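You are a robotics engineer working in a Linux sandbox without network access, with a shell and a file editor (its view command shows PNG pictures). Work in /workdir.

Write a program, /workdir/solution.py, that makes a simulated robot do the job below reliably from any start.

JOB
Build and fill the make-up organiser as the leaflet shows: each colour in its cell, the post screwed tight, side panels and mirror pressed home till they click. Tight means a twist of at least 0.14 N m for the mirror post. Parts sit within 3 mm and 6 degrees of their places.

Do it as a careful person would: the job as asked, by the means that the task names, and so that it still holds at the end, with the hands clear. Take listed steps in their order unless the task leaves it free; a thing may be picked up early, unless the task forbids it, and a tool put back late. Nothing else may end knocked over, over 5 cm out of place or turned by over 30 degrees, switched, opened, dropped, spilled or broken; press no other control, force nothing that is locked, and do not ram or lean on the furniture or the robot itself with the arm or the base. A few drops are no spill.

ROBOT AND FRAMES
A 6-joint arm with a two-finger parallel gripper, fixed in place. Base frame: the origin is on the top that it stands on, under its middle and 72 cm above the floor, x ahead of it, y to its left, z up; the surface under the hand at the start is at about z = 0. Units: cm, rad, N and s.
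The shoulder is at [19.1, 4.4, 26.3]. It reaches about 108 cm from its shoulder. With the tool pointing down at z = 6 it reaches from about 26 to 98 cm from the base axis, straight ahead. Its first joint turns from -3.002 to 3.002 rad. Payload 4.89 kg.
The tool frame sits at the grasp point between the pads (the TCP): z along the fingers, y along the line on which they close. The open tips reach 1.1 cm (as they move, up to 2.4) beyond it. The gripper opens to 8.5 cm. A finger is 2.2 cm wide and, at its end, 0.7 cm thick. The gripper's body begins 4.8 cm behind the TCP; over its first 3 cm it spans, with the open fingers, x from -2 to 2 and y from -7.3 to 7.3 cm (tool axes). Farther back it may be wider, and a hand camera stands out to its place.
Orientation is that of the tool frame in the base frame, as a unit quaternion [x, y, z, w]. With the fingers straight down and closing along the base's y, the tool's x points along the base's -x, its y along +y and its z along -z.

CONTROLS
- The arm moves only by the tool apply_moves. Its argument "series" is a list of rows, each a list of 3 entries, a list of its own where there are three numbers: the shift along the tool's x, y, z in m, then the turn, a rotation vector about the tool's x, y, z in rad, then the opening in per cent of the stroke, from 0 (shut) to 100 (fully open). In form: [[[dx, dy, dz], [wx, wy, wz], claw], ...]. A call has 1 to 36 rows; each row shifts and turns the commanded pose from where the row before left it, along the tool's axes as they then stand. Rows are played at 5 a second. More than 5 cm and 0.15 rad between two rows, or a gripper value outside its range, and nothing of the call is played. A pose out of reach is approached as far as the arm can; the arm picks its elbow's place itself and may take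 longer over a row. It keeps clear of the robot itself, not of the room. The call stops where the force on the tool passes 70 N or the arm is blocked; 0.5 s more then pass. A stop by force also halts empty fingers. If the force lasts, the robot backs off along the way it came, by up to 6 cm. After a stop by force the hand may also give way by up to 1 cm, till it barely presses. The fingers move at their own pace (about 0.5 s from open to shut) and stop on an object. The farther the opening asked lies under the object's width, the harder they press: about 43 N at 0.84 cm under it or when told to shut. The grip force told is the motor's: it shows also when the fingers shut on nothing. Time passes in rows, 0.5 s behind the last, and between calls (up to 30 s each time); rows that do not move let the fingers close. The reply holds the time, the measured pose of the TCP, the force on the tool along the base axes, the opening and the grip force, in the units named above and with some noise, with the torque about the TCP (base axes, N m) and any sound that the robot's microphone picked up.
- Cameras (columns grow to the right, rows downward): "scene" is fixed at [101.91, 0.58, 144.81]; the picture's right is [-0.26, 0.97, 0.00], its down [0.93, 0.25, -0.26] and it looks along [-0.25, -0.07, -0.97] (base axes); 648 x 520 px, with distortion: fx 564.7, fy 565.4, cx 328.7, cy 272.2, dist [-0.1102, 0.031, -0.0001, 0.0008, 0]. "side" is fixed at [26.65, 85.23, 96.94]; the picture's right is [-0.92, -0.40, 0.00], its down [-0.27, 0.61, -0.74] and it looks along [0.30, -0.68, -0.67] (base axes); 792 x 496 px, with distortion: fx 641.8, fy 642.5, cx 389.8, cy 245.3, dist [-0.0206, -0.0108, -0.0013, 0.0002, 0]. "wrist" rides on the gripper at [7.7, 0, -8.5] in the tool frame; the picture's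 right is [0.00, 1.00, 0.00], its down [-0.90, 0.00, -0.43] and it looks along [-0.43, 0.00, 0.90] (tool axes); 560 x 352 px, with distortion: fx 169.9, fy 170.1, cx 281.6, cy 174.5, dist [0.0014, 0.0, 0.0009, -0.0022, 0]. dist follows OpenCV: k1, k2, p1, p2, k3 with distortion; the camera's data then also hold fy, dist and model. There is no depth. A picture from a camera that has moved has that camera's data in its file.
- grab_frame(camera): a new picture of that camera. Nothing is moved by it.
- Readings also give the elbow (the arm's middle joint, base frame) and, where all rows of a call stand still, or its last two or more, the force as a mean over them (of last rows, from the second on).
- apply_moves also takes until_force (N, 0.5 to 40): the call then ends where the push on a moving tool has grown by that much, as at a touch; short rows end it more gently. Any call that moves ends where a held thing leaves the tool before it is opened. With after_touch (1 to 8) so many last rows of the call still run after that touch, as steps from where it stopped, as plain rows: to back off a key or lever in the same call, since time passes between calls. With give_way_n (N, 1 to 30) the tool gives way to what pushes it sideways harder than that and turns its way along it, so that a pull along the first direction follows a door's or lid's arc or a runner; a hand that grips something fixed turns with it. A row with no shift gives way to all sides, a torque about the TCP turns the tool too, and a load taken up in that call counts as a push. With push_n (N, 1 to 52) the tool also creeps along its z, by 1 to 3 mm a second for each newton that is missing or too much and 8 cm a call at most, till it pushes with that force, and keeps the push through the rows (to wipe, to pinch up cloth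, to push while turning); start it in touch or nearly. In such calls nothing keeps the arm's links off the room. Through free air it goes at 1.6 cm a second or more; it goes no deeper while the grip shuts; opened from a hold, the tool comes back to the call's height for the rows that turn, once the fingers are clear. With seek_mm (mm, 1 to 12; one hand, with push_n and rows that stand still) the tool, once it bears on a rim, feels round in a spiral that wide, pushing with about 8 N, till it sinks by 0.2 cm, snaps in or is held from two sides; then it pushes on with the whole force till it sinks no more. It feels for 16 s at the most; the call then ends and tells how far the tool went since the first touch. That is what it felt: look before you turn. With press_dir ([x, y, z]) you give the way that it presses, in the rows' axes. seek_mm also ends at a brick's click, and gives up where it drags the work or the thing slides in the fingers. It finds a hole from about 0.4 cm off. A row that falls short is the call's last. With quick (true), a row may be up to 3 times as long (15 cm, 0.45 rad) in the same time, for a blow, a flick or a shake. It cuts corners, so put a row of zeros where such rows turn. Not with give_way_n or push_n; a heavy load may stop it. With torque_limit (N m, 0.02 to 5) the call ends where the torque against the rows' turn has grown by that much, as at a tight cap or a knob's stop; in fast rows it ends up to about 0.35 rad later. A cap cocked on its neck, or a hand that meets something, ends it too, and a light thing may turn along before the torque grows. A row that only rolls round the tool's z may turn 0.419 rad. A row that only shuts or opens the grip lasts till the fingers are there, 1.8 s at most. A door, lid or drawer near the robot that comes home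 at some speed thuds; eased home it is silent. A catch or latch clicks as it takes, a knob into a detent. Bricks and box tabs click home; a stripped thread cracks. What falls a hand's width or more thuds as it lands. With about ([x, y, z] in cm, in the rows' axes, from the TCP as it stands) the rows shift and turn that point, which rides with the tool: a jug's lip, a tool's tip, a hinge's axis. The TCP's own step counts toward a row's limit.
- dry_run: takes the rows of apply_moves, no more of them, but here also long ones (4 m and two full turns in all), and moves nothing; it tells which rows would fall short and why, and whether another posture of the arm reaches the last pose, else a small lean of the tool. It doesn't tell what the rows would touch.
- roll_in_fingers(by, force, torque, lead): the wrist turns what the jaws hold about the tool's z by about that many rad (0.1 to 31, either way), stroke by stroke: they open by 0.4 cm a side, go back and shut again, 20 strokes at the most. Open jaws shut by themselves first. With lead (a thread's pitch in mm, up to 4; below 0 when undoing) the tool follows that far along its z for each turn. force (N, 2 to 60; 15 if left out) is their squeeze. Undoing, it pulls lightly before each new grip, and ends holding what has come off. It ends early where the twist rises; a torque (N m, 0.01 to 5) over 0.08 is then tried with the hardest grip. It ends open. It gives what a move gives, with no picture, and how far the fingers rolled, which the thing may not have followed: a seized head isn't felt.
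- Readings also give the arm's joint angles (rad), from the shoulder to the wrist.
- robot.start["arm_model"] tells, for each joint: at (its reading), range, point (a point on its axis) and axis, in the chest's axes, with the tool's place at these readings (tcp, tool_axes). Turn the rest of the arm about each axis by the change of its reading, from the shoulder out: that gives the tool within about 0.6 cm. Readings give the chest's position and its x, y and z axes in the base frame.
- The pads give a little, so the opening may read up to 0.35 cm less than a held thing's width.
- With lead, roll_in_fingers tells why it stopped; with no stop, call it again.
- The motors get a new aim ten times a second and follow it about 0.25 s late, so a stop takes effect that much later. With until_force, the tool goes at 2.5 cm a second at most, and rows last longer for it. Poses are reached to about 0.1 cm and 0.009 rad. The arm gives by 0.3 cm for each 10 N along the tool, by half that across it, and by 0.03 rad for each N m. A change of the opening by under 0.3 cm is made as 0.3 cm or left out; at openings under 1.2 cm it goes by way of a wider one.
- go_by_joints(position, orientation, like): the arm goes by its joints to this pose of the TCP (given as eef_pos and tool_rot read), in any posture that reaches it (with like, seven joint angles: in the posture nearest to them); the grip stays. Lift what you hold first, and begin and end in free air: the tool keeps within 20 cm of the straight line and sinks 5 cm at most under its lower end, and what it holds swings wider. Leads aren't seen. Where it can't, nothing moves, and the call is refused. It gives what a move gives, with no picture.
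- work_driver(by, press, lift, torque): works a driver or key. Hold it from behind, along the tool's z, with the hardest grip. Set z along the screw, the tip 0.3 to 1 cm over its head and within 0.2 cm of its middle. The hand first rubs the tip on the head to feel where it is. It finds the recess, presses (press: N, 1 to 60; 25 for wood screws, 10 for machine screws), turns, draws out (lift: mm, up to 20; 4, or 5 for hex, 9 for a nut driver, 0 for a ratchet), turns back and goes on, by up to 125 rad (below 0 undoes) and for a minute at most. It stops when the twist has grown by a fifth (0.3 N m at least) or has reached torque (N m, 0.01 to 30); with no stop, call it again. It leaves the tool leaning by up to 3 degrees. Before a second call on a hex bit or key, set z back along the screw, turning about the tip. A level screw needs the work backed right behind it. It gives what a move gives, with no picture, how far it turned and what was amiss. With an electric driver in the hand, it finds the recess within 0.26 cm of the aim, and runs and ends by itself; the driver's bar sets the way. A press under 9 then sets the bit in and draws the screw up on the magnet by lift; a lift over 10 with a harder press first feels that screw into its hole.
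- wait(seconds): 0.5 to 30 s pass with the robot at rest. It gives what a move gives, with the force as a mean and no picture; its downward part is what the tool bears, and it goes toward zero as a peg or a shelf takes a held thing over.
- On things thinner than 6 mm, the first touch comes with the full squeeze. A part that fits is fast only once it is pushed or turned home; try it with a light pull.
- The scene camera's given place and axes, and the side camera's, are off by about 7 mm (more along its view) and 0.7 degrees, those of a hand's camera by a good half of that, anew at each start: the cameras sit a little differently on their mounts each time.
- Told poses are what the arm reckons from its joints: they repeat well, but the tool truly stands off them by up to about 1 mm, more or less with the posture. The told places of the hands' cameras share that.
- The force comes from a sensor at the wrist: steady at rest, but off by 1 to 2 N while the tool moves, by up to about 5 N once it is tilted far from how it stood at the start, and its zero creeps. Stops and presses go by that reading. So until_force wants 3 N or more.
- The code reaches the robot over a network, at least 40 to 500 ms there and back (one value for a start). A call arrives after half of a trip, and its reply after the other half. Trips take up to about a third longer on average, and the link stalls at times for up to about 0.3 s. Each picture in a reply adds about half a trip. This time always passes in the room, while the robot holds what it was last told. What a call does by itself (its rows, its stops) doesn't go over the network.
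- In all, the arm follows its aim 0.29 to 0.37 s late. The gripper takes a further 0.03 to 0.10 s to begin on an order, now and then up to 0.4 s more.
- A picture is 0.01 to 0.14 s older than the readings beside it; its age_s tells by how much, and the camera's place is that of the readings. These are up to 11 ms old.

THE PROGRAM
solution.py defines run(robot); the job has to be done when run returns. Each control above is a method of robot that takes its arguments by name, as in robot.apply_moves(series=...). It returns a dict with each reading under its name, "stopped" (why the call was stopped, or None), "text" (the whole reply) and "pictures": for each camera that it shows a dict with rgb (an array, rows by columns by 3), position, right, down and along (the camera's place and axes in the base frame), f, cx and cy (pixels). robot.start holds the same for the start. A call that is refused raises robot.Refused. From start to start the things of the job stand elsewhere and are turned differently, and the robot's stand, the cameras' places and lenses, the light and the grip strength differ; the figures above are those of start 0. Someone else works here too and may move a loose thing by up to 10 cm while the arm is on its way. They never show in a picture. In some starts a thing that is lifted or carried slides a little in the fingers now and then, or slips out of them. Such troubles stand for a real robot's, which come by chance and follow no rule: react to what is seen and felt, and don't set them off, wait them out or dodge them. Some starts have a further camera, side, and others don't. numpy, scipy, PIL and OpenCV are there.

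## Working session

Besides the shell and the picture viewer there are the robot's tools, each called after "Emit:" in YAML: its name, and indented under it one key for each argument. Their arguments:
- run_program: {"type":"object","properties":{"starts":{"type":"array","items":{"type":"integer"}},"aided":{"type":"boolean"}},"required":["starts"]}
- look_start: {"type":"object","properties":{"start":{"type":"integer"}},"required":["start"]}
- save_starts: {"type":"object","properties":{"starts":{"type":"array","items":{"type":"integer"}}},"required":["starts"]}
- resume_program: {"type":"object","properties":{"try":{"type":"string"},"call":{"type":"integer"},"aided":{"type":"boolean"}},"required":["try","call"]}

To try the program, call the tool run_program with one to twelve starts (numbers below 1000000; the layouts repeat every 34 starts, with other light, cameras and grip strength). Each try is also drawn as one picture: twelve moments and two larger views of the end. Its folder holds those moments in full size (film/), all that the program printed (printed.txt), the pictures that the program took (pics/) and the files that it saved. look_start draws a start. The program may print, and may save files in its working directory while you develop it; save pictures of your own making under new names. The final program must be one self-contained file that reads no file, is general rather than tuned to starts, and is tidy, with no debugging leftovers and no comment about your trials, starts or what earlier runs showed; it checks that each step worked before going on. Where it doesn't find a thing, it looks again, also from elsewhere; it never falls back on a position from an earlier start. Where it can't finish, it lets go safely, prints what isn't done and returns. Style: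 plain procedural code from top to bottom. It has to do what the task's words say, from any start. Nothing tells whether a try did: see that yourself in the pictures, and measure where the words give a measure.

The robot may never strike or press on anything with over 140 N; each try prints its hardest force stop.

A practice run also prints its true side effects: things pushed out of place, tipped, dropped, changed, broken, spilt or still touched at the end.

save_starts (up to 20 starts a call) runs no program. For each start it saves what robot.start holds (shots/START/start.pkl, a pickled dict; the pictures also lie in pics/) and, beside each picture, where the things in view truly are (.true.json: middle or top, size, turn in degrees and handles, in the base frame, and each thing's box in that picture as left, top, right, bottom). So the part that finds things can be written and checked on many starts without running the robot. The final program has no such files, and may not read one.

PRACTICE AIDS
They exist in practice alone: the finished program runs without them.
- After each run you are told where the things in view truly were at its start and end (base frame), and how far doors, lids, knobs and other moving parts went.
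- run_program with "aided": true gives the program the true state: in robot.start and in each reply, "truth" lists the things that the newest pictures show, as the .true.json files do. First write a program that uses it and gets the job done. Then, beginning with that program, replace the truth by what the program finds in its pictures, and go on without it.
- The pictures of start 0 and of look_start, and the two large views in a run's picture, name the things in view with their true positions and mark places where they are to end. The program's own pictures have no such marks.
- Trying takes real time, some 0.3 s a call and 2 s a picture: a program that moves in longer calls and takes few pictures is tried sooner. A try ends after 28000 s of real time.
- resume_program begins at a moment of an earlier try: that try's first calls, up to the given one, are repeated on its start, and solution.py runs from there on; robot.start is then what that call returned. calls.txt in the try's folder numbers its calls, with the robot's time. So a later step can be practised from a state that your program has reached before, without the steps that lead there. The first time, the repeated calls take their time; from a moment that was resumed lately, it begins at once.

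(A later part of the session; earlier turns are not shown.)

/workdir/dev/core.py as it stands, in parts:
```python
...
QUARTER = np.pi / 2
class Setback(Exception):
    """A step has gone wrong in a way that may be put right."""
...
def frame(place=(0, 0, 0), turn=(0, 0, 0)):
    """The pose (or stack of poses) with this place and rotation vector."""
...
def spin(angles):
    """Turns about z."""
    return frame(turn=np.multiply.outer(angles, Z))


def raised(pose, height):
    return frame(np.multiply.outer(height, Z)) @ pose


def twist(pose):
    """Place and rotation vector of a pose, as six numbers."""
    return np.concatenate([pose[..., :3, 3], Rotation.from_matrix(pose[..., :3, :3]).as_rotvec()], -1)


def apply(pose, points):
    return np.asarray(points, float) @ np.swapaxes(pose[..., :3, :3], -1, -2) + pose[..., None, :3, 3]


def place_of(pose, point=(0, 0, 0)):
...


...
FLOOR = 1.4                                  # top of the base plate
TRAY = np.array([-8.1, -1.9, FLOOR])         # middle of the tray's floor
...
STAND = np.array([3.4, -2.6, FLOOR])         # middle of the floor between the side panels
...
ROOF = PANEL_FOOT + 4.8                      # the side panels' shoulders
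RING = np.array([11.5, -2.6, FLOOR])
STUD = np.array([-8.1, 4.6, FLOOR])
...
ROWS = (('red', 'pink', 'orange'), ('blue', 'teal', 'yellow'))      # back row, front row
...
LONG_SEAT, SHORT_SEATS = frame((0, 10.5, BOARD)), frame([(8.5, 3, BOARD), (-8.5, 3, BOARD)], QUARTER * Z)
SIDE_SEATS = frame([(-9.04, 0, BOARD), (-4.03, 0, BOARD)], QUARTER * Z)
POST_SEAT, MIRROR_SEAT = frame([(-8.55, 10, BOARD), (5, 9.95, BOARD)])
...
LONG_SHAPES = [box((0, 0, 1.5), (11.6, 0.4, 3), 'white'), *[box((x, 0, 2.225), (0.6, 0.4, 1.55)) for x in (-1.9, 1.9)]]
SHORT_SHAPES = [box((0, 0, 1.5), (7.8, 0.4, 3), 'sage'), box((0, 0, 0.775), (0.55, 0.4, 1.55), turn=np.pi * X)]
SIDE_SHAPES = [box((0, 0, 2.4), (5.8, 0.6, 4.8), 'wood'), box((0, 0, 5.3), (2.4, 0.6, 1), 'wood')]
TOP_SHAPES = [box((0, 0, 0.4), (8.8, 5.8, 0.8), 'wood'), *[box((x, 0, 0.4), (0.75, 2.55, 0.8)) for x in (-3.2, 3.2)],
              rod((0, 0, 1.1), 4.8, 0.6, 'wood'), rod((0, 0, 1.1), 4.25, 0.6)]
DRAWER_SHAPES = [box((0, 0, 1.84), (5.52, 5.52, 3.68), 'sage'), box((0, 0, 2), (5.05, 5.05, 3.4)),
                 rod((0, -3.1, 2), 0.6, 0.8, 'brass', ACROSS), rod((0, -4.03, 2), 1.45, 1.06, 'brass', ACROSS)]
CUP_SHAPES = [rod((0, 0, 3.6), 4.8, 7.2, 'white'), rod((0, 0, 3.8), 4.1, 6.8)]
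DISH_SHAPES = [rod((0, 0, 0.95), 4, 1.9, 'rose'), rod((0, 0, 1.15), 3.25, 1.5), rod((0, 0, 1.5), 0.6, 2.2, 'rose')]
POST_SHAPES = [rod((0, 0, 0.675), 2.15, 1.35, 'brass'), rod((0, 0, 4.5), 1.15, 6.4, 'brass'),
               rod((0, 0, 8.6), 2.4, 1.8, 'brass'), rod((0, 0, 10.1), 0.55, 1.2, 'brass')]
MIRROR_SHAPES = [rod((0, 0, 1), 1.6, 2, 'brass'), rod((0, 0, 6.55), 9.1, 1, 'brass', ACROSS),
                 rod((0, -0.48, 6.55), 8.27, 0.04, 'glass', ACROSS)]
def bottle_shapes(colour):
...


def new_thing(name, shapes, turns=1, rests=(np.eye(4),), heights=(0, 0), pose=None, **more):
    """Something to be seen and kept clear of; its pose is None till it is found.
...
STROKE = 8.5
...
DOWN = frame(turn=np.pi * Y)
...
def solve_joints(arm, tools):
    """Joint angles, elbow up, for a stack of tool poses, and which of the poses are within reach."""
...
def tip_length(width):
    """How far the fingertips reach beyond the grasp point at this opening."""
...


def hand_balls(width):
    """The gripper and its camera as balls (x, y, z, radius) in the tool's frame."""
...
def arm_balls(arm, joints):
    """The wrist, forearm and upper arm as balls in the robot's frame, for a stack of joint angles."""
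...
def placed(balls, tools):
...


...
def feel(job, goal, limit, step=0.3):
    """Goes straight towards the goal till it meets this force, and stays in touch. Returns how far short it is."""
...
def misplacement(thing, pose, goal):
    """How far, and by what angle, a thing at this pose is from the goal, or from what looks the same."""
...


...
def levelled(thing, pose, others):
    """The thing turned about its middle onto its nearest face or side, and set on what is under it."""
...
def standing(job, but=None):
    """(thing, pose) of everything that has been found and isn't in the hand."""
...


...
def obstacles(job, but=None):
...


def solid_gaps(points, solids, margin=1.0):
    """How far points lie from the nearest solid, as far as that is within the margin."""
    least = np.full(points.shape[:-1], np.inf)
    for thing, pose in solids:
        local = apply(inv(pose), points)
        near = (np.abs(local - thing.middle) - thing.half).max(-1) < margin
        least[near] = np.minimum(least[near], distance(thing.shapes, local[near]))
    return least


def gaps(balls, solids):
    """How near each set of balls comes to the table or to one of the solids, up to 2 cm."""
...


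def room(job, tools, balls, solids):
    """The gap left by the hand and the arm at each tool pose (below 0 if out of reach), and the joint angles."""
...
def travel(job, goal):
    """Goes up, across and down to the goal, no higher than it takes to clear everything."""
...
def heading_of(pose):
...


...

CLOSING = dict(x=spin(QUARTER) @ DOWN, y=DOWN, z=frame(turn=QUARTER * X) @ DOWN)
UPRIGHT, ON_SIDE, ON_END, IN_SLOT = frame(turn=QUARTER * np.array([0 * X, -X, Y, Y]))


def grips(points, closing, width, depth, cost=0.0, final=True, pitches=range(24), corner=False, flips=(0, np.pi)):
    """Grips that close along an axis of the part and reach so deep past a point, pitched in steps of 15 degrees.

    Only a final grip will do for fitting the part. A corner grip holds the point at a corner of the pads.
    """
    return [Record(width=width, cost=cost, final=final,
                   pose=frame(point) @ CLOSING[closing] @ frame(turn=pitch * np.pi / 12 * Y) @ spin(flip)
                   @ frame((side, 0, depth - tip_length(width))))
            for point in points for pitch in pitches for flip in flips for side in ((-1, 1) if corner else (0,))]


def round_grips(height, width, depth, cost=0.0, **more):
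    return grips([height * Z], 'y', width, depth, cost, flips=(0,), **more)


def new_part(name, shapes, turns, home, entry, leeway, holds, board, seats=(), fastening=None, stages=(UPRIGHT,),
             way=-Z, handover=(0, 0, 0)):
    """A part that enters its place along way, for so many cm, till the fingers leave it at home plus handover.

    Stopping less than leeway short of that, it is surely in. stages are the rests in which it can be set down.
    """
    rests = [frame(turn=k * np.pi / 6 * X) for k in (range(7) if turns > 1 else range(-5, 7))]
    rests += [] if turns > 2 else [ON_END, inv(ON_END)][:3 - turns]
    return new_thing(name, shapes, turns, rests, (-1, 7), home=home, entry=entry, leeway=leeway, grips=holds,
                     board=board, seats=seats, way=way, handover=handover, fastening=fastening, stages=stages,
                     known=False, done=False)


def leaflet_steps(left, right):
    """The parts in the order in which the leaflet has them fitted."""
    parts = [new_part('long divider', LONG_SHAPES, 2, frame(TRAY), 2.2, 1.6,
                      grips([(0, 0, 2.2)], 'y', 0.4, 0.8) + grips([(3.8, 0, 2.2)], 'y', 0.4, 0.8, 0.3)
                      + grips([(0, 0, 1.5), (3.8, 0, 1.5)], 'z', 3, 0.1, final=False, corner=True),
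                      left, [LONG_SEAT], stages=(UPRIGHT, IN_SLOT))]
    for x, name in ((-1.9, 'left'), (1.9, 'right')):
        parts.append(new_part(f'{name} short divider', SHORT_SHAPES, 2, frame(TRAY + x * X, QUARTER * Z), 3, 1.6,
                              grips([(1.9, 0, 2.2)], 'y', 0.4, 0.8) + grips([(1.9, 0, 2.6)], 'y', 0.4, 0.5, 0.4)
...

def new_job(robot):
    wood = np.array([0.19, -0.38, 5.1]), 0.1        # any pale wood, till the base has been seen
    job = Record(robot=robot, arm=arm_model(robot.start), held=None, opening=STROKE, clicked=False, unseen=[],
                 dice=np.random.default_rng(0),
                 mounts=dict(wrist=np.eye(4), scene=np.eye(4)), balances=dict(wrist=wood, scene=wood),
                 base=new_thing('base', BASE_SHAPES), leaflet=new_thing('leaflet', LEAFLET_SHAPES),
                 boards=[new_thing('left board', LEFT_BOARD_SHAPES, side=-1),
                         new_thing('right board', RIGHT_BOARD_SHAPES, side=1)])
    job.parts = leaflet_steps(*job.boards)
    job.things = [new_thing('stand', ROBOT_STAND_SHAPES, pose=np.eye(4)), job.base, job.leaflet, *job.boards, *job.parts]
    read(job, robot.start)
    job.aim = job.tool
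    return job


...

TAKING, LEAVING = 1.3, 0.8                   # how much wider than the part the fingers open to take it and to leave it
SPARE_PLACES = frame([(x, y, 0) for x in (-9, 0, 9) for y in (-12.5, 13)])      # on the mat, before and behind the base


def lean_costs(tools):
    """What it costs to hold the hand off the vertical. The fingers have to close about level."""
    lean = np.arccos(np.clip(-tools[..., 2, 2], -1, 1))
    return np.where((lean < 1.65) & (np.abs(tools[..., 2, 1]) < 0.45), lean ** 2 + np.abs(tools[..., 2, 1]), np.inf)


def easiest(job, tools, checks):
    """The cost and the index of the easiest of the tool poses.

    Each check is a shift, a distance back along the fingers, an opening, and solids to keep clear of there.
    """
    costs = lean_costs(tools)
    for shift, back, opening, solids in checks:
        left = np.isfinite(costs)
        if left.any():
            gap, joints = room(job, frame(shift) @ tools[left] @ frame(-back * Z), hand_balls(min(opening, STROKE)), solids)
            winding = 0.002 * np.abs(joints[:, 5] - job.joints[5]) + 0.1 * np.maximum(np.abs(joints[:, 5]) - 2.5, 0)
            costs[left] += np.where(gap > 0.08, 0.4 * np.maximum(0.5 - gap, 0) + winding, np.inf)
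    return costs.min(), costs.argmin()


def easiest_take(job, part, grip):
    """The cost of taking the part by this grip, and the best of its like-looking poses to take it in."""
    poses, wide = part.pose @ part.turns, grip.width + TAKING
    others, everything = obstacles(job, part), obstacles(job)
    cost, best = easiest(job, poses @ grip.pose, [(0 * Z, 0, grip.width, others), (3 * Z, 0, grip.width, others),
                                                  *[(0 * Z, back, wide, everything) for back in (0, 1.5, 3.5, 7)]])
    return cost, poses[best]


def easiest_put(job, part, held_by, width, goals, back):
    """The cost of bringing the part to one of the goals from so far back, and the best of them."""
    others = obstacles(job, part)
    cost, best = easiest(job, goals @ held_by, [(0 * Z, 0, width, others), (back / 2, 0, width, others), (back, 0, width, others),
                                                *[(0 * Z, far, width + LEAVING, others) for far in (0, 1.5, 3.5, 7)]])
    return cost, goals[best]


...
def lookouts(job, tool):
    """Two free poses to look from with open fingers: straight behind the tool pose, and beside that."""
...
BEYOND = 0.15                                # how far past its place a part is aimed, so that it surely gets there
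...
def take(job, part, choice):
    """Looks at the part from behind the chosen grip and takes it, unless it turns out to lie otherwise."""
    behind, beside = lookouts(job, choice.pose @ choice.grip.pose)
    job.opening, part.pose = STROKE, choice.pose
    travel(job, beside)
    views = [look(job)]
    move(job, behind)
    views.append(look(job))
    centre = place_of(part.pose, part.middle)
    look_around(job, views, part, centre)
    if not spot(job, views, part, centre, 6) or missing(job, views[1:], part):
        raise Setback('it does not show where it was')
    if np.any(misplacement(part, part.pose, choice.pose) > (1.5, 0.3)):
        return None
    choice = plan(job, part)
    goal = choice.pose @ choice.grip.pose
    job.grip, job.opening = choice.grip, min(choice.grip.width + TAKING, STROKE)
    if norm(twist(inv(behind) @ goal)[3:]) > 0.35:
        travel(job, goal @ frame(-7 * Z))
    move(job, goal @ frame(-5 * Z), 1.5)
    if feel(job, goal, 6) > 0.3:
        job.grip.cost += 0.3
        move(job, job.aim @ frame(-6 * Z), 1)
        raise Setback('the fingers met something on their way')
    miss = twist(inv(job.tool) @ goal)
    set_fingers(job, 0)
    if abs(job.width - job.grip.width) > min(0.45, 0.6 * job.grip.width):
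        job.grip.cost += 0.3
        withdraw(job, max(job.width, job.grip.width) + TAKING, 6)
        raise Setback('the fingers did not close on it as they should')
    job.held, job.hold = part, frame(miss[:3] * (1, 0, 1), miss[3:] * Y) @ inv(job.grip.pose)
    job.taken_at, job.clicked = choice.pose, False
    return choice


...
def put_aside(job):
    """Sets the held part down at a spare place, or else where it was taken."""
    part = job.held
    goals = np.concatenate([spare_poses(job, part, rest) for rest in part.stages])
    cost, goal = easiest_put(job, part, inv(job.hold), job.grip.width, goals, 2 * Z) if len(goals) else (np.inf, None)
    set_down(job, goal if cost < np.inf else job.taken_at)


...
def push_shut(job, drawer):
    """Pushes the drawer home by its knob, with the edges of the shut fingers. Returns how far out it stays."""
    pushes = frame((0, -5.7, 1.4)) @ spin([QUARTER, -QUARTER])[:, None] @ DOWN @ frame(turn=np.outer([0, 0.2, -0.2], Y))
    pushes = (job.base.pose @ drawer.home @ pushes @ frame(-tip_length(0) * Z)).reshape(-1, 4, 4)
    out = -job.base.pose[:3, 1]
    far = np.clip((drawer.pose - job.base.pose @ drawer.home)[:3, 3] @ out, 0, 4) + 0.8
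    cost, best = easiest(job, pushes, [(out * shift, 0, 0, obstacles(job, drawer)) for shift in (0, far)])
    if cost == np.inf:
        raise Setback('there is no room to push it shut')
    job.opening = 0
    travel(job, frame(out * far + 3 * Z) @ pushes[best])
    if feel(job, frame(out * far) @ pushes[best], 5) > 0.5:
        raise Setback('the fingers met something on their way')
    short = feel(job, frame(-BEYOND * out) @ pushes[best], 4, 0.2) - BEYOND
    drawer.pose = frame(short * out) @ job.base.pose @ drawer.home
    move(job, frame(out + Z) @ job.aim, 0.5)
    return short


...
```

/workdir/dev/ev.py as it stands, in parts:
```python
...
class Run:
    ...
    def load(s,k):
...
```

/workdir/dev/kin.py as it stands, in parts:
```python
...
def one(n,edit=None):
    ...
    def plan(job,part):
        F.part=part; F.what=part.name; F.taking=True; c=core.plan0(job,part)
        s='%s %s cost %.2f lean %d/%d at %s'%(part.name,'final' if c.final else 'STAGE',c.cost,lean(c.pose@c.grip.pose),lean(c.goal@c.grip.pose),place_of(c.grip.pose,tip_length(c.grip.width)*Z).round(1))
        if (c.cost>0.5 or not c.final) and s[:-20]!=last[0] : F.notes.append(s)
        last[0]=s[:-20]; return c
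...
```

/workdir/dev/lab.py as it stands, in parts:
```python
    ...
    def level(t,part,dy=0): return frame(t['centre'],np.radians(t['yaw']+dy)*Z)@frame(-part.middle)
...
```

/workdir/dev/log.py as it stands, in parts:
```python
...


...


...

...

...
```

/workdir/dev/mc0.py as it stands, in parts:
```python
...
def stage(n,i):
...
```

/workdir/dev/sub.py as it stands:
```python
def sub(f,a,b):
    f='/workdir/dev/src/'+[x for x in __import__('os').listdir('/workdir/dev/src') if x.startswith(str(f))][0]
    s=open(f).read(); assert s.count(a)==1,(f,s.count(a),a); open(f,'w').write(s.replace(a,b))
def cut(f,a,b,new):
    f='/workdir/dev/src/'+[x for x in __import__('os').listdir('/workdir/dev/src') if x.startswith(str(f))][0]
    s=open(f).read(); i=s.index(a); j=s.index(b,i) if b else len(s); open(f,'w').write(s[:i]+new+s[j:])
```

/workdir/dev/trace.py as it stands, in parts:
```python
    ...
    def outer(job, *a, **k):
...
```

View /tmp/a.png

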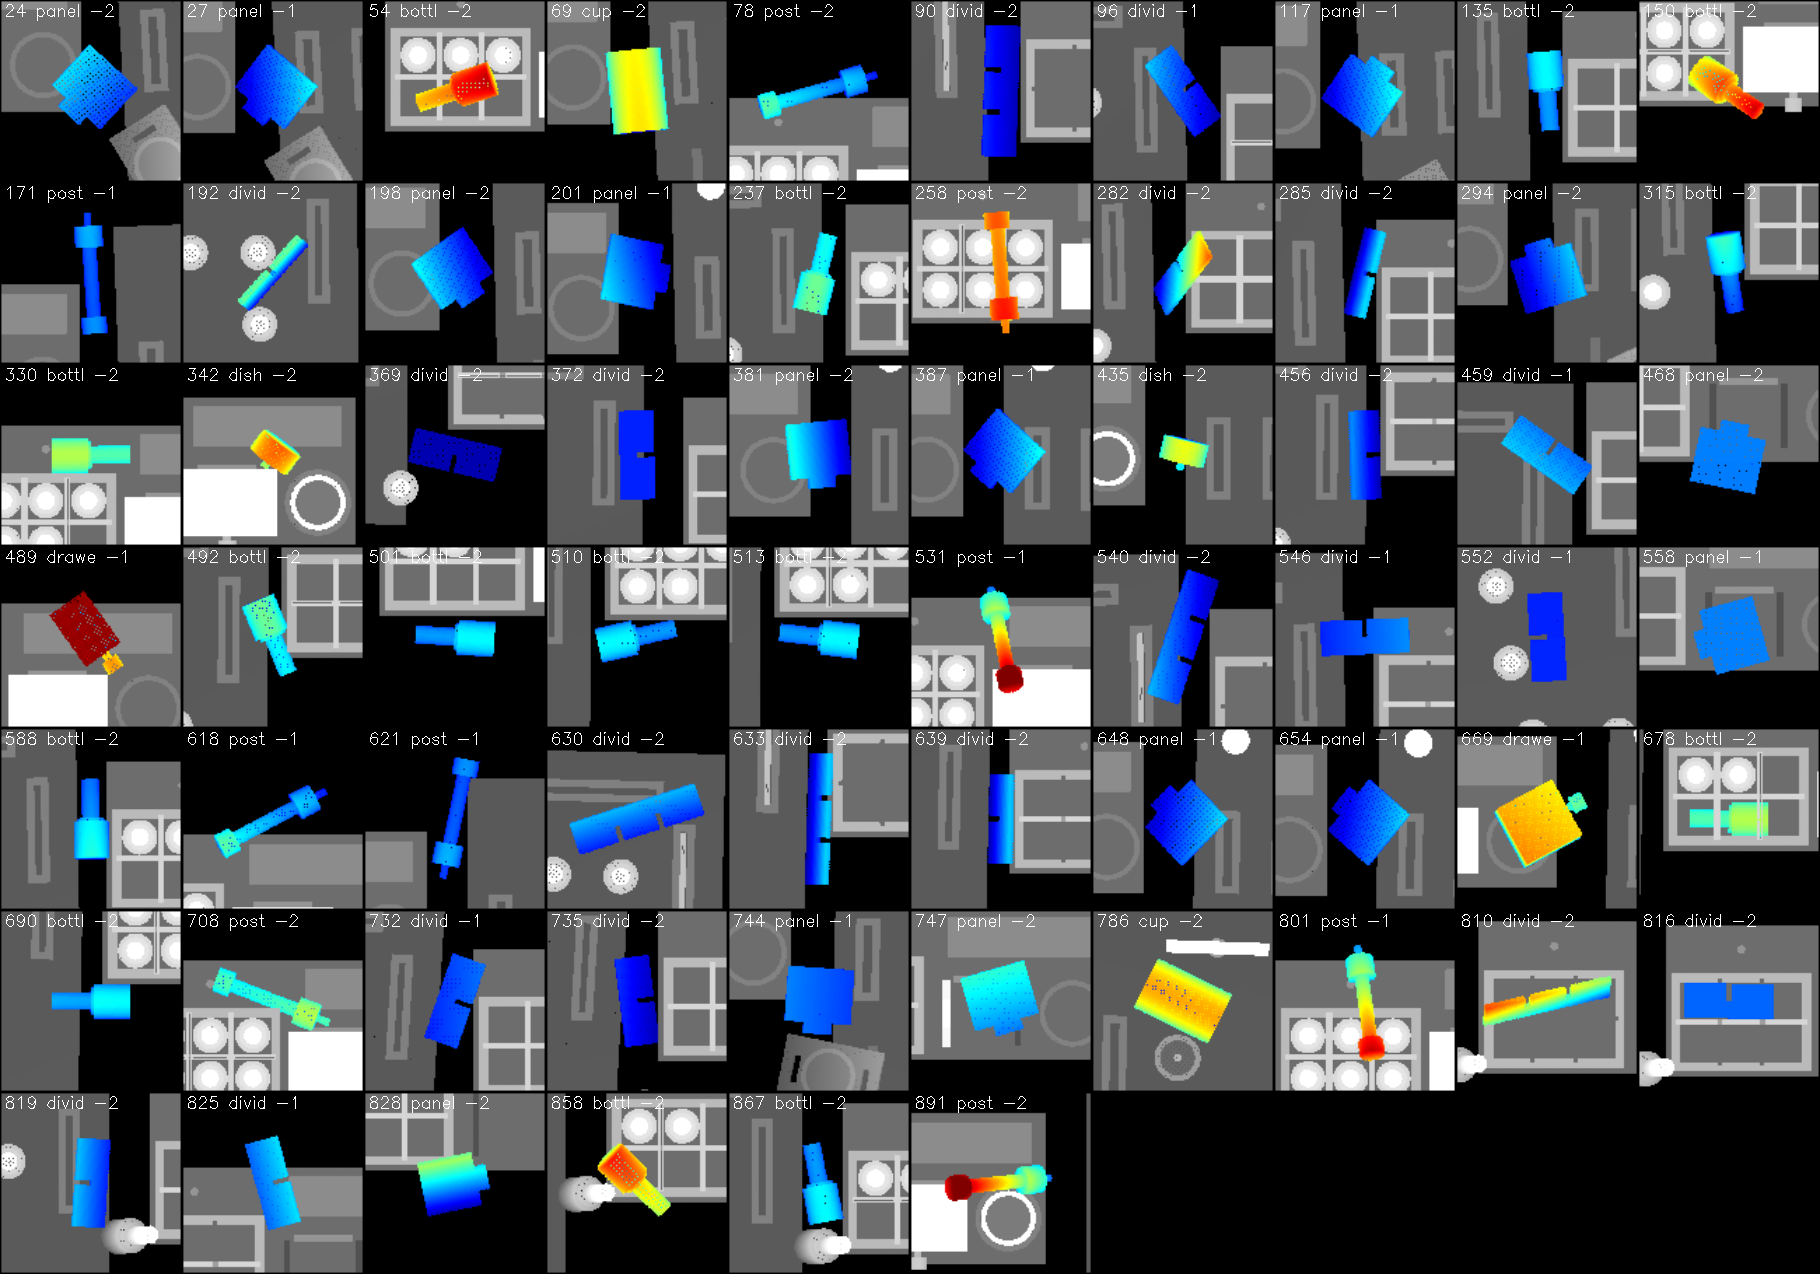

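```bash
cd /workdir/dev; cp -r src src_v16; cat > t.py <<'E'
from sub import *
cut('55',"CLOSING = dict","def new_job(","""CLOSING = dict(x=spin(QUARTER) @ DOWN, y=DOWN, z=frame(turn=QUARTER * X) @ DOWN)
UPRIGHT, ON_SIDE, ON_END, IN_SLOT, ON_POST = frame(turn=QUARTER * np.array([0 * X, -X, Y, Y, 0 * X]))
TAKING, LEAVING = 1.3, 0.8                   # how much wider than a part the fingers open to take it and to leave it


def grips(closing, width, points, depth, cost=0.0, pitches=range(24), flips=(0, np.pi), sides=(0,)):
    \"\"\"Grips that close along an axis of the part and reach so deep past a point, pitched in steps of 15 degrees.

    sides says where across the pads that point may lie.
    \"\"\"
    hands = [frame(point) @ CLOSING[closing] @ frame(turn=pitch * np.pi / 12 * Y) @ spin(flip)
             @ frame((side, 0, depth - tip_length(width)))
             for point in points for pitch in pitches for flip in flips for side in sides]
    return Record(width=width, opening=min(width + TAKING, STROKE), cost=cost, hands=np.array(hands))


def corner_grips(closing, width, points, depth=0.1, cost=0.3):
    return grips(closing, width, points, depth, cost, sides=(-1, 1))


def round_grips(width, heights, depth, cost=0.0, **more):
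    return grips('y', width, np.outer(heights, Z), depth, cost, flips=(0,), **more)


def end_grips(length):
    return grips('z', length, [length / 2 * Z], 0.3, 0.8, pitches=[0])


def on_face(xs, zs):
    return [(x, 0, z) for x in xs for z in zs]


def new_part(name, shapes, turns, home, entry, leeway, board, fitting, moving, seats=(), fastening=None,
             stages=(UPRIGHT, ON_END), way=-Z, handover=(0, 0, 0)):
    \"\"\"A part that enters its place along way, for so many cm, till the fingers leave it at home plus handover.

    Stopping less than leeway short of that, it is surely in. fitting are the grips that will do for this;
    moving are further ones, which only serve to set it down in one of the rests that stages lists.
    \"\"\"
    rests = [frame(turn=k * np.pi / 6 * X) for k in (range(7) if turns > 1 else range(-5, 7))]
    rests += [] if turns > 2 else [ON_END, inv(ON_END)][:3 - turns]
    for grip in moving:
        grip.opening = min(grip.width + LEAVING, STROKE)
    return new_thing(name, shapes, turns, rests, (-1, 7), home=home, entry=entry, leeway=leeway, board=board,
                     fitting=fitting, moving=moving, seats=seats, fastening=fastening, stages=stages, way=way,
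                     handover=handover, known=False, done=False)


def leaflet_steps(left, right):
    \"\"\"The parts in the order in which the leaflet has them fitted.\"\"\"
    parts = [new_part(
        'long divider', LONG_SHAPES, 2, frame(TRAY), 2.2, 1.6, left,
        [grips('y', 0.4, [2.2 * Z], 0.8), grips('y', 0.4, [(3.8, 0, 2.2)], 0.8, 0.3)],
        [corner_grips('z', 3, on_face((0, 3.8, 5.2), [1.5])),
         corner_grips('y', 0.4, on_face((0, 3.8, 5.2), (0.4, 2.6)))],
        [LONG_SEAT], stages=(UPRIGHT, IN_SLOT))]
    parts += [new_part(
        f'{name} short divider', SHORT_SHAPES, 2, frame(TRAY + x * X, QUARTER * Z), 3, 1.6, left,
        [grips('y', 0.4, [(1.9, 0, 2.2)], 0.8), grips('y', 0.4, [(1.9, 0, 2.6)], 0.5, 0.4)],
        [corner_grips('z', 3, on_face((1.2, 2.6, 3.4), [1.5])),
         corner_grips('y', 0.4, on_face((1.2, 3.4), (0.4, 2.6))),
         corner_grips('x', 7.8, on_face([0], (0.6, 2.4)), cost=0.8)],
        SHORT_SEATS, stages=(UPRIGHT, IN_SLOT)) for x, name in ((-1.9, 'left'), (1.9, 'right'))]
    parts += [new_part(
        f'{name} side panel', SIDE_SHAPES, 2, frame(STAND + (x, 0, -0.8), QUARTER * Z), 0.8, 0.45, right,
        [grips('y', 0.6, [4.4 * Z], 1)],
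        [corner_grips('x', 5.8, on_face([0], (0.6, 2.4, 3.6, 4.3)), 0.15),
         corner_grips('y', 0.6, on_face((0, 2.4), (0.5, 2.4, 4.3))),
         corner_grips('z', 5.8, [(0.7, 0, 2.9)], 0.15), corner_grips('z', 4.8, [(2.4, 0, 2.4)], 0.15, 0.6),
         corner_grips('x', 2.4, [5.2 * Z], 0.15, 0.6)],
        SIDE_SEATS, 'click') for x, name in ((-3.2, 'left'), (3.2, 'right'))]
    parts.append(new_part(
        'top panel', TOP_SHAPES, 2, frame(STAND + (ROOF - FLOOR) * Z), 1, 0.6, right,
        [grips('y', 5.8, [0.4 * Z], 0.25), grips('y', 5.8, [(2, 0, 0.4)], 0.25, 0.3),
         corner_grips('y', 5.8, on_face((0, 2.5), [0.4]), 0.2)],
        [corner_grips('y', 5.8, [(3.9, 0, 0.4)], 0.15), corner_grips('z', 0.8, [(3.9, -2.3, 0.4), (3.9, 2.3, 0.4)])]))
    parts.append(new_part(
        'drawer', DRAWER_SHAPES, 1, frame(STAND), 4.1, 0.6, right,
        [grips('x', 5.6, [(0, -1.7, 2.2)], 0.9)],
        [grips('x', 5.6, [(0, 0, 2.2), (0, 1.5, 2.2)], 0.7), grips('y', 5.6, on_face((-1.9, 1.9), [2.2]), 0.6),
         grips('z', 3.68, [(x, y, 1.84) for x in (-2, 2) for y in (-2, 2)], 0.5, 0.5)],
        fastening='slide', stages=(UPRIGHT, ON_SIDE), way=Y, handover=(0, -2.8, 0.14)))
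    parts += [new_part(
        f'{colour} bottle', bottle_shapes(colour), 24, frame(TRAY + (x, y, 0)), 3, 1.6, left,
        [round_grips(1.5, [5.7], 1.1), round_grips(1.5, [6], 0.6, 0.2), round_grips(1.5, [4.9], 0.6, 0.3)],
        [round_grips(3.06, [1.9], 0.7, 0.3), round_grips(3.06, [0.8, 2.6], 0.3, 0.6),
         round_grips(1.5, [5, 6.5], 0.25, 0.6), end_grips(6.9)])
        for y, row in zip((1.9, -1.9), ROWS) for x, colour in zip((-3.8, 0, 3.8), row)]
    parts.append(new_part(
        'brush cup', CUP_SHAPES, 24, frame(RING), 0.6, 0.3, right,
        [round_grips(4.8, [5.8], 1.2), round_grips(4.8, [3.6], 0.9, 0.2)],
        [round_grips(4.8, [1, 3.6, 6.4], 0.4, 0.5), end_grips(7.2)]))
    parts.append(new_part(
        'ring dish', DISH_SHAPES, 24, frame(STAND + (ROOF + 0.8 - FLOOR) * Z), 0.6, 0.3, right,
        [round_grips(4, [1.4], 0.6), round_grips(4, [1.4], 0.3, 0.3)],
        [round_grips(4, [0.5, 1.4], 0.2, 0.5), end_grips(2.6)]))
    parts.append(new_part(
        'mirror post', POST_SHAPES, 24, frame(STUD), 1.15, 0.75, right,
        [round_grips(2.4, [8.6], 0.9, pitches=[0])],
        [round_grips(2.4, [8.6], 0.5), round_grips(1.15, [5.5], 0.4), round_grips(1.15, [2.8, 4.2, 6.3], 0.25, 0.4),
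         round_grips(2.15, [0.7], 0.3, 0.6)],
        [POST_SEAT], 'screw'))
    parts.append(new_part(
        'mirror', MIRROR_SHAPES, 1, frame(STUD + 9.5 * Z), 1.2, 0.75, right,
        [grips('y', 1, [9.2 * Z], 1)],
        [grips('y', 1, on_face((-2.7, 2.7), (3.9, 9.2)) + on_face((-3.8, 3.8), [6.55]), 0.6),
         grips('x', 1.6, [0.45 * Z, 0.75 * Z], 0.45)],
        [MIRROR_SEAT], 'click', (UPRIGHT, ON_POST)))
    return parts


""")
cut('70',"TAKING, LEAVING",None,'''SPARE_PLACES = frame([(x, y, 0) for x in (-9, 0, 9) for y in (-12.5, 13)])      # on the mat, before and behind the base


def lean_costs(tools):
    """What it costs to hold the hand off the vertical, and to close the fingers off the level."""
    lean, slope = np.arccos(np.clip(-tools[..., 2, 2], -1, 1)), np.abs(tools[..., 2, 1])
    return np.where((lean < 1.65) & (slope < 0.87), lean ** 2 + slope + 2 * slope ** 2, np.inf)


def tool_costs(job, tools, checks):
    """What it costs to be in each of the tool poses.

    Each check is a shift, a distance back along the fingers, an opening, and solids to keep clear of there.
    """
    costs = lean_costs(tools)
    for shift, back, opening, solids in checks:
        left = np.isfinite(costs)
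        if left.any():
            balls = hand_balls(min(opening, STROKE))
            gap, joints = room(job, frame(shift) @ tools[left] @ frame(-back * Z), balls, solids)
            winding = 0.002 * np.abs(joints[:, 5] - job.joints[5]) + 0.1 * np.maximum(np.abs(joints[:, 5]) - 2.5, 0)
            costs[left] += np.where(gap > 0.08, 0.4 * np.maximum(0.5 - gap, 0) + winding, np.inf)
    return costs


def takes(job, part, kinds):
    """The ways of taking the part by these kinds of grip, each in the best of the part's like-looking poses."""
    poses, others, everything, ways = part.pose @ part.turns, obstacles(job, part), obstacles(job), []
    for grip in kinds:
        checks = [(0 * Z, back, grip.opening, everything) for back in (0, 1.5, 3.5, 7)]
        checks += [(lift * Z, 0, grip.width, others) for lift in (0, 3)]
        for hand, costs in zip(grip.hands, tool_costs(job, poses @ grip.hands[:, None], checks)):
            if costs.min() < np.inf:
                ways.append(Record(cost=grip.cost + costs.min(), grip=grip, hand=hand, pose=poses[costs.argmin()]))
    return ways


def easiest_put(job, part, hand, width, goals, back):
    """The cost of bringing the part to one of the goals from so far back, and the best of them."""
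    others = obstacles(job, part)
    costs = tool_costs(job, goals @ hand, [(back * share, 0, width, others) for share in (0, 0.5, 1)]
                       + [(0 * Z, far, width + LEAVING, others) for far in (0, 1.5, 3.5, 7)])
    return costs.min(), goals[costs.argmin()]


def choose(job, part, ways, goals, back):
    """The easiest of the ways of taking the part that also brings it to one of the goals, if there is any."""
    bounds = [way.cost + lean_costs(goals @ way.hand).min(initial=np.inf) for way in ways]
    best, least = None, np.inf
    for k in np.argsort(bounds)[:60]:
        if bounds[k] >= least - 0.05:
            break
        way = ways[k]
        putting, goal = easiest_put(job, part, way.hand, way.grip.width, goals, back)
        if way.cost + putting < least:
            best, least = Record(**vars(way), goal=goal, final=False), way.cost + putting
    return best


def spare_poses(job, part, rest):
    """Free poses in which the part can be set down in this rest: on the mat, in a slot of the base or on the post."""
    if rest is IN_SLOT:
        poses = job.base.pose @ frame([STAND + (x, 0, -0.8) for x in (-3.2, 3.2)])[:, None] @ spin([QUARTER, -QUARTER])
    elif rest is ON_POST:
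        return raised(job.base.pose @ part.home, 0.5) @ spin(np.arange(12) * np.pi / 6)
    else:
        poses = job.layout @ SPARE_PLACES[:, None] @ spin(np.arange(8) * np.pi / 4)
    rests = rest @ spin([0] if rest is UPRIGHT or len(part.turns) == 1 else [0, np.pi]) @ frame(-part.middle)
    rests = raised(rests, -apply(rests, part.edges[0])[..., 2].min(1))
    poses = (poses[:, :, None] @ rests).reshape(-1, 4, 4)
    gap = solid_gaps(apply(raised(poses, 0.1), part.points), obstacles(job, part), 2).min(1)
    return poses[gap > (0.03 if rest is IN_SLOT else 1.5)]


def first_step(job, part, stages):
    """How to take the part so as to bring it home, at once or by way of these rests; None if there is no way."""
    start, ways = part.pose, takes(job, part, part.fitting)
    homes = job.base.pose @ frame(part.handover) @ part.home @ part.turns
    choice = choose(job, part, ways, homes, job.base.pose[:3, :3] @ (-part.way * (part.entry + 1)))
    if choice:
        choice.final = True
        return choice
    ways += takes(job, part, part.moving) if stages else []
    for k, rest in enumerate(stages):
        goals = spare_poses(job, part, rest)
        for _ in range(5):
            choice = choose(job, part, ways, goals, 2 * Z)
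            if choice is None:
                break
            part.pose = choice.goal
            onward, part.pose = first_step(job, part, stages[:k]), start
            if onward:
                return choice
            goals = goals[[misplacement(part, goal, choice.goal)[1] > 0.1 or job.dice.random() < 0.3 for goal in goals]]
    return None


def plan(job, part):
    """How to take the part next. If that cannot be towards its home, it is moved, as it lies, to where there is room."""
    choice = first_step(job, part, part.stages)
    if choice is None:
        goals = spare_poses(job, part, frame(turn=twist(part.pose)[3:]))
        goals = goals[job.dice.random(len(goals)) < 0.3]
        choice = choose(job, part, takes(job, part, part.fitting + part.moving), goals, 2 * Z)
    if choice is None:
        raise Setback('there is no way to take it')
    return choice
''')
sub('80','lookouts(job, choice.pose @ choice.grip.pose)','lookouts(job, choice.pose @ choice.hand)')
sub('80','''    goal = choice.pose @ choice.grip.pose
    job.grip, job.opening = choice.grip, min(choice.grip.width + TAKING, STROKE)''','''    goal = choice.pose @ choice.hand
    job.grip, job.opening = choice.grip, choice.grip.opening''')
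sub('80','@ inv(job.grip.pose)','@ inv(choice.hand)')
sub('80','''    cost, best = easiest(job, pushes, [(out * shift, 0, 0, obstacles(job, drawer)) for shift in (0, far)])
    if cost == np.inf:
        raise Setback('there is no room to push it shut')
    job.opening = 0
    travel(job, frame(out * far + 3 * Z) @ pushes[best])
    if feel(job, frame(out * far) @ pushes[best], 5) > 0.5:
        raise Setback('the fingers met something on their way')
    short = feel(job, frame(-BEYOND * out) @ pushes[best], 4, 0.2) - BEYOND''','''    costs = tool_costs(job, pushes, [(out * shift, 0, 0, obstacles(job, drawer)) for shift in (0, far)])
    if costs.min() == np.inf:
        raise Setback('there is no room to push it shut')
    job.opening, push = 0, pushes[costs.argmin()]
    travel(job, frame(out * far + 3 * Z) @ push)
    if feel(job, frame(out * far) @ push, 5) > 0.5:
        raise Setback('the fingers met something on their way')
    short = feel(job, frame(-BEYOND * out) @ push, 4, 0.2) - BEYOND''')
sub('80',"    goals = np.concatenate([spare_poses(job, part, rest) for rest in part.stages])\n","    goals = spare_poses(job, part, UPRIGHT)\n")
sub('50','''    least = np.full(points.shape[:-1], np.inf)
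    for thing, pose in solids:
''','''    least = np.full(points.shape[:-1], np.inf)
    low, high = points.reshape(-1, 3).min(0), points.reshape(-1, 3).max(0)
    for thing, pose in solids:
        middle, reach = place_of(pose, thing.middle), np.abs(pose[:3, :3]) @ (thing.half + np.max(margin))
        if np.any((middle - reach > high) | (middle + reach < low)):
            continue
''')
E
python t.py; sed -i 's/c\.grip\.pose/c.hand/g' trace.py kin.py; python build.py log.py trace.py; cat > mc1.py <<'E'
from mc0 import *
import core, collections
def one(x):
    k,(n,i,T)=x; D,job,p=stage(n,i); p.pose=T; t=time.time(); steps=0; worst=0; job.robot=Record(log=[]); job.setbacks=-99
    while True:
        try: c=plan(job,p)
        except Setback: return k,p.name,-3 if steps else -1 if takes(job,p,p.fitting+p.moving) else -2,time.time()-t,0
        steps+=1; worst=max(worst,c.cost)
        if c.final or steps>5: return k,p.name,steps if c.final else -4,time.time()-t,worst
        p.pose=c.goal if np.abs(c.goal[2,:3]).max()>.999 or c.goal[2,3]>9 else levelled(p,c.goal,standing(job,p))
if __name__=='__main__':
    F=list(enumerate(pickle.load(open('falls.pkl','rb'))))
    if sys.argv[1].endswith('pkl'): bad={r[0] for r in pickle.load(open(sys.argv[1],'rb')) if r[2]<0 and (len(sys.argv)<4 or any(a==r[1].split()[-1] for a in sys.argv[3:]))}; F=[f for f in F if f[0] in bad]
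    else: F=F[::int(sys.argv[1])]
    with mp.Pool(2) as P: R=P.map(one,F,1)
    pickle.dump(R,open(sys.argv[2],'wb'))
    for name in dict.fromkeys(r[1] for r in R):
        r=[x for x in R if x[1]==name]; print('%-20s'%name,sorted(collections.Counter(x[2] for x in r).items()),'t %.1f max %.0f cost %.1f'%(np.mean([x[3] for x in r]),max(x[3] for x in r),np.median([x[4] for x in r])))
E
export OMP_NUM_THREADS=1; python build.py; time timeout 570 python mc1.py mc.pkl mcb.pkl
```

```text
right side panel     [(2, 7), (3, 1)] t 0.9 max 2 cost 1.3
blue bottle          [(2, 3)] t 2.3 max 2 cost 1.1
brush cup            [(2, 1), (3, 1)] t 3.1 max 4 cost 1.4
mirror post          [(-2, 1), (3, 8)] t 2.4 max 3 cost 0.5
mirror               [(-4, 2), (-3, 5), (-2, 9), (-1, 1), (2, 2), (3, 1)] t 0.9 max 3 cost 0.0
long divider         [(-2, 3), (1, 2)] t 0.2 max 0 cost 0.0
left short divider   [(-2, 2), (2, 4), (3, 2)] t 0.7 max 1 cost 1.0
red bottle           [(-1, 1), (2, 2)] t 1.6 max 2 cost 1.5
yellow bottle        [(-2, 1), (1, 1), (2, 3)] t 1.7 max 3 cost 1.5
right short divider  [(2, 4), (3, 2), (4, 2)] t 1.5 max 3 cost 1.3
left side panel      [(2, 6), (3, 1)] t 1.0 max 2 cost 1.4
ring dish            [(3, 2)] t 3.6 max 4 cost 1.0
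drawer               [(2, 1), (5, 1)] t 1.2 max 2 cost 1.0
orange bottle        [(-2, 1), (1, 1), (2, 2)] t 1.4 max 2 cost 1.7
real	1m27.007s
user	2m49.718s
sys	0m1.098s
```

```bash
cd /workdir/dev; python mc2.py mcb.pkl
```

```text
(no output)
```

View /tmp/a.png

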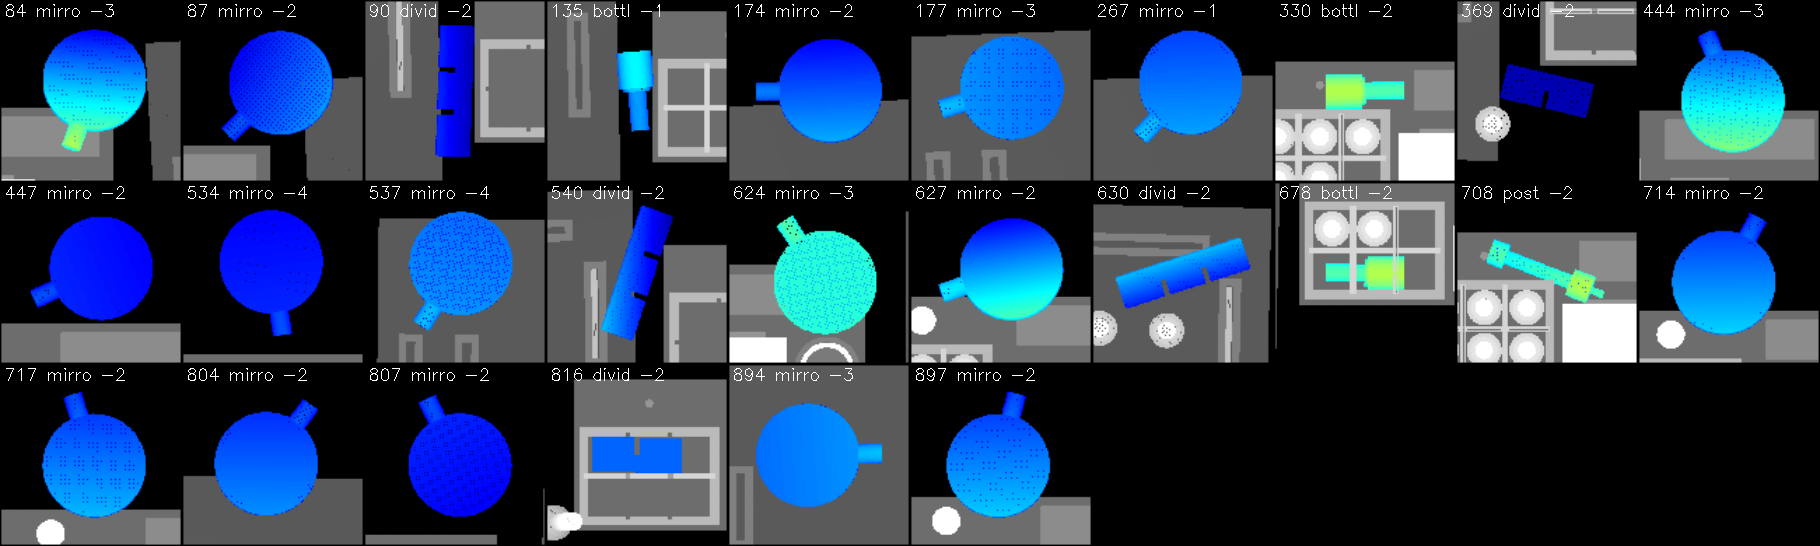

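```bash
cd /workdir/dev; cat > t.py <<'E'
from mc0 import *
F=pickle.load(open('falls.pkl','rb'))
for k in (174,447,714,807,804,87,369,540,630,90):
    n,i,T=F[k]; D,job,p=stage(n,i); p.pose=T; g=p.moving[1 if i==16 else 0]
    tools=(T@p.turns[0]@g.hands); ok=np.isfinite(lean_costs(tools)); tools=tools[ok]
    balls=placed(hand_balls(g.opening),tools)
    G={t.name:(solid_gaps(balls[...,:3],[(t,q)],8)-balls[...,3]).min(1) for t,q in obstacles(job)}; G['table']=(balls[...,2]-balls[...,3]).min(1)
    m=np.min(list(G.values()),0); b=m.argmax()
    print(k,place_of(inv(job.base.pose)@T).round(1),'lean %.2f'%np.arccos(-tools[b,2,2]),{a:round(v[b],2) for a,v in G.items() if v[b]<.5},room(job,tools[b:b+1],hand_balls(g.opening),obstacles(job))[0])
E
python t.py
```

```text
174 [26.4 13.5  1.2] lean 0.15 {'right board': np.float64(0.12), 'mirror': np.float64(0.35)} [-1.]
447 [-2.   8.9  0.9] lean 0.29 {'base': np.float64(0.08), 'mirror': np.float64(0.25), 'table': np.float64(0.2)} [-3.178]
714 [-0.3 15.   0.8] lean 0.13 {'mirror': np.float64(0.35), 'table': np.float64(0.28)} [-5.736]
807 [ 8.6 18.9  0.9] lean 1.08 {'leaflet': np.float64(-0.9), 'mirror': np.float64(-0.66), 'table': np.float64(-0.25)} [-0.901]
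804 [35.7 17.   0.8] lean 0.08 {'mirror': np.float64(0.35), 'table': np.float64(0.28)} [-1.]
87 [11.1  7.7  0.8] lean 0.75 {'base': np.float64(-0.24), 'mirror': np.float64(-0.19), 'table': np.float64(-0.28)} [-0.277]
369 [-14.6 -10.5   0.2] lean 0.26 {'base': np.float64(-0.37), 'left short divider': np.float64(0.42), 'orange bottle': np.float64(0.07), 'table': np.float64(0.21)} [-0.373]
540 [-18.6   4.8   1.7] lean 0.38 {'base': np.float64(-0.11), 'left board': np.float64(0.37), 'long divider': np.float64(0.42), 'left short divider': np.float64(-0.07)} [-0.109]
630 [-24.7   6.6   2.3] lean 0.49 {'left board': np.float64(-0.13), 'long divider': np.float64(0.42), 'left short divider': np.float64(0.04)} [-0.127]
90 [-15.1  -2.2   0.2] lean 0.39 {'base': np.float64(-0.89), 'left board': np.float64(0.46), 'long divider': np.float64(0.42), 'table': np.float64(0.04)} [-0.891]
```

```bash
cd /workdir/dev; cat > t.py <<'E'
from mc0 import *
F=pickle.load(open('falls.pkl','rb'))
for k in (174,447,714,804):
    n,i,T=F[k]; D,job,p=stage(n,i); p.pose=T; g=p.moving[1 if i==16 else 0]
    tools=(T@p.turns[0]@g.hands); ok=np.isfinite(lean_costs(tools)); tools=tools[ok]
    m=gaps(placed(hand_balls(g.opening),tools),obstacles(job)); tools=tools[m>.05]
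    q,r=solve_joints(job.arm,tools); print(k,n,job.base.pose[:3,3],heading_of(job.base.pose))
    for a,b,t in zip(q,r,tools):
        B=arm_balls(job.arm,a[None])[0]; G={x.name:(solid_gaps(B[:,:3],[(x,P)],9)-B[:,3]) for x,P in obstacles(job)}
        print('  ',t[:3,3],a.round(2),b,{x:(round(v.min(),1),v.argmin(),place_of(inv(job.base.pose),B[v.argmin(),:3]).round()) for x,v in G.items() if v.min()<.6})
print(job.arm.limits)
E
python t.py
```

```text
174 35 [ 60.07  -13.441  -0.001] 2.3527906969303682
   [31.348 -4.076  3.135] [-0.88  0.36  2.92  3.26  1.42 -0.11] False {'stand': (np.float64(-0.2), np.int64(5), array([38., 31., 27.]))}
   [31.348 -4.076  3.135] [-0.88  0.36  2.92  3.26  1.42  3.03] False {'stand': (np.float64(-0.2), np.int64(5), array([38., 31., 27.]))}
   [31.134 -3.866  3.135] [-0.88  0.36  2.93  3.27  1.42 -0.11] False {'stand': (np.float64(-0.5), np.int64(5), array([38., 31., 27.]))}
   [31.134 -3.866  3.135] [-0.88  0.36  2.93  3.27  1.42  3.03] False {'stand': (np.float64(-0.5), np.int64(5), array([38., 31., 27.]))}
447 50 [ 60.036 -13.472  -0.   ] 2.3596714233802274
   [ 53.926 -20.742   2.751] [-0.72  0.61  2.29  3.17  1.47  2.79] True {'leaflet': (np.float64(-2.7), np.int64(5), array([14., 28., 23.]))}
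   [ 53.926 -20.742   2.751] [-0.72  0.61  2.29  3.17  1.47 -0.35] True {'leaflet': (np.float64(-2.7), np.int64(5), array([14., 28., 23.]))}
714 61 [ 64.116 -10.612   0.   ] 2.37837029740722
   [ 53.785 -21.876   2.704] [-0.87  0.59  2.24  2.92  1.2   1.97] True {'leaflet': (np.float64(-5.1), np.int64(6), array([14., 35., 24.]))}
   [ 54.265 -21.72    2.831] [-0.74  0.57  2.12  2.69  1.44  2.07] True {'leaflet': (np.float64(-5.4), np.int64(5), array([ 9., 33., 27.]))}
   [ 54.757 -21.551   2.824] [-0.63  0.61  1.97  2.44  1.65 -0.96] True {'leaflet': (np.float64(-0.4), np.int64(5), array([ 4., 28., 28.]))}
   [ 54.067 -21.782   2.739] [-0.86  0.59  2.23  2.92  1.2   1.98] True {'leaflet': (np.float64(-5.3), np.int64(6), array([14., 35., 24.]))}
   [ 54.547 -21.626   2.867] [-0.74  0.57  2.11  2.69  1.44  2.08] True {'leaflet': (np.float64(-5.2), np.int64(5), array([ 9., 33., 27.]))}
   [ 55.04  -21.457   2.86 ] [-0.63  0.61  1.96  2.44  1.65 -0.96] True {'leaflet': (np.float64(-0.2), np.int64(5), array([ 4., 28., 28.]))}
804 66 [ 60.157 -13.66   -0.   ] 2.3802569417275325
   [22.379 -1.44   2.696] [-1.35  0.09  3.24  3.2   1.07  1.55] False {'stand': (np.float64(0.1), np.int64(5), array([52., 26., 30.]))}
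   [22.882 -1.359  2.799] [-1.25 -1.41  3.12  1.68  1.49  1.73] False {'stand': (np.float64(-2.4), np.int64(5), array([52., 27., 28.]))}
   [23.394 -1.269  2.767] [-0.72  0.29  2.96  3.09  1.69 -0.89] False {'stand': (np.float64(-1.0), np.int64(5), array([41., 28., 28.]))}
   [23.394 -1.269  2.767] [-0.72  0.29  2.96  3.09  1.69  2.26] False {'stand': (np.float64(-1.0), np.int64(5), array([41., 28., 28.]))}
   [22.674 -1.39   2.716] [-1.35  0.1   3.24  3.22  1.09  1.57] False {'stand': (np.float64(0.1), np.int64(5), array([52., 27., 30.]))}
   [23.178 -1.309  2.82 ] [-1.22 -1.17  3.13  1.93  1.49  1.75] False {'stand': (np.float64(-2.0), np.int64(5), array([52., 27., 28.]))}
   [23.689 -1.22   2.787] [-0.71  0.28  2.95  3.07  1.69 -0.87] False {'stand': (np.float64(-0.7), np.int64(5), array([40., 28., 28.]))}
   [23.689 -1.22   2.787] [-0.71  0.28  2.95  3.07  1.69  2.27] False {'stand': (np.float64(-0.7), np.int64(5), array([40., 28., 28.]))}
[[-2.967 -1.658  0.035 -1.152  0.3   -3.054]
 [ 2.967  1.955  2.75   4.765  2.4    3.054]]
```

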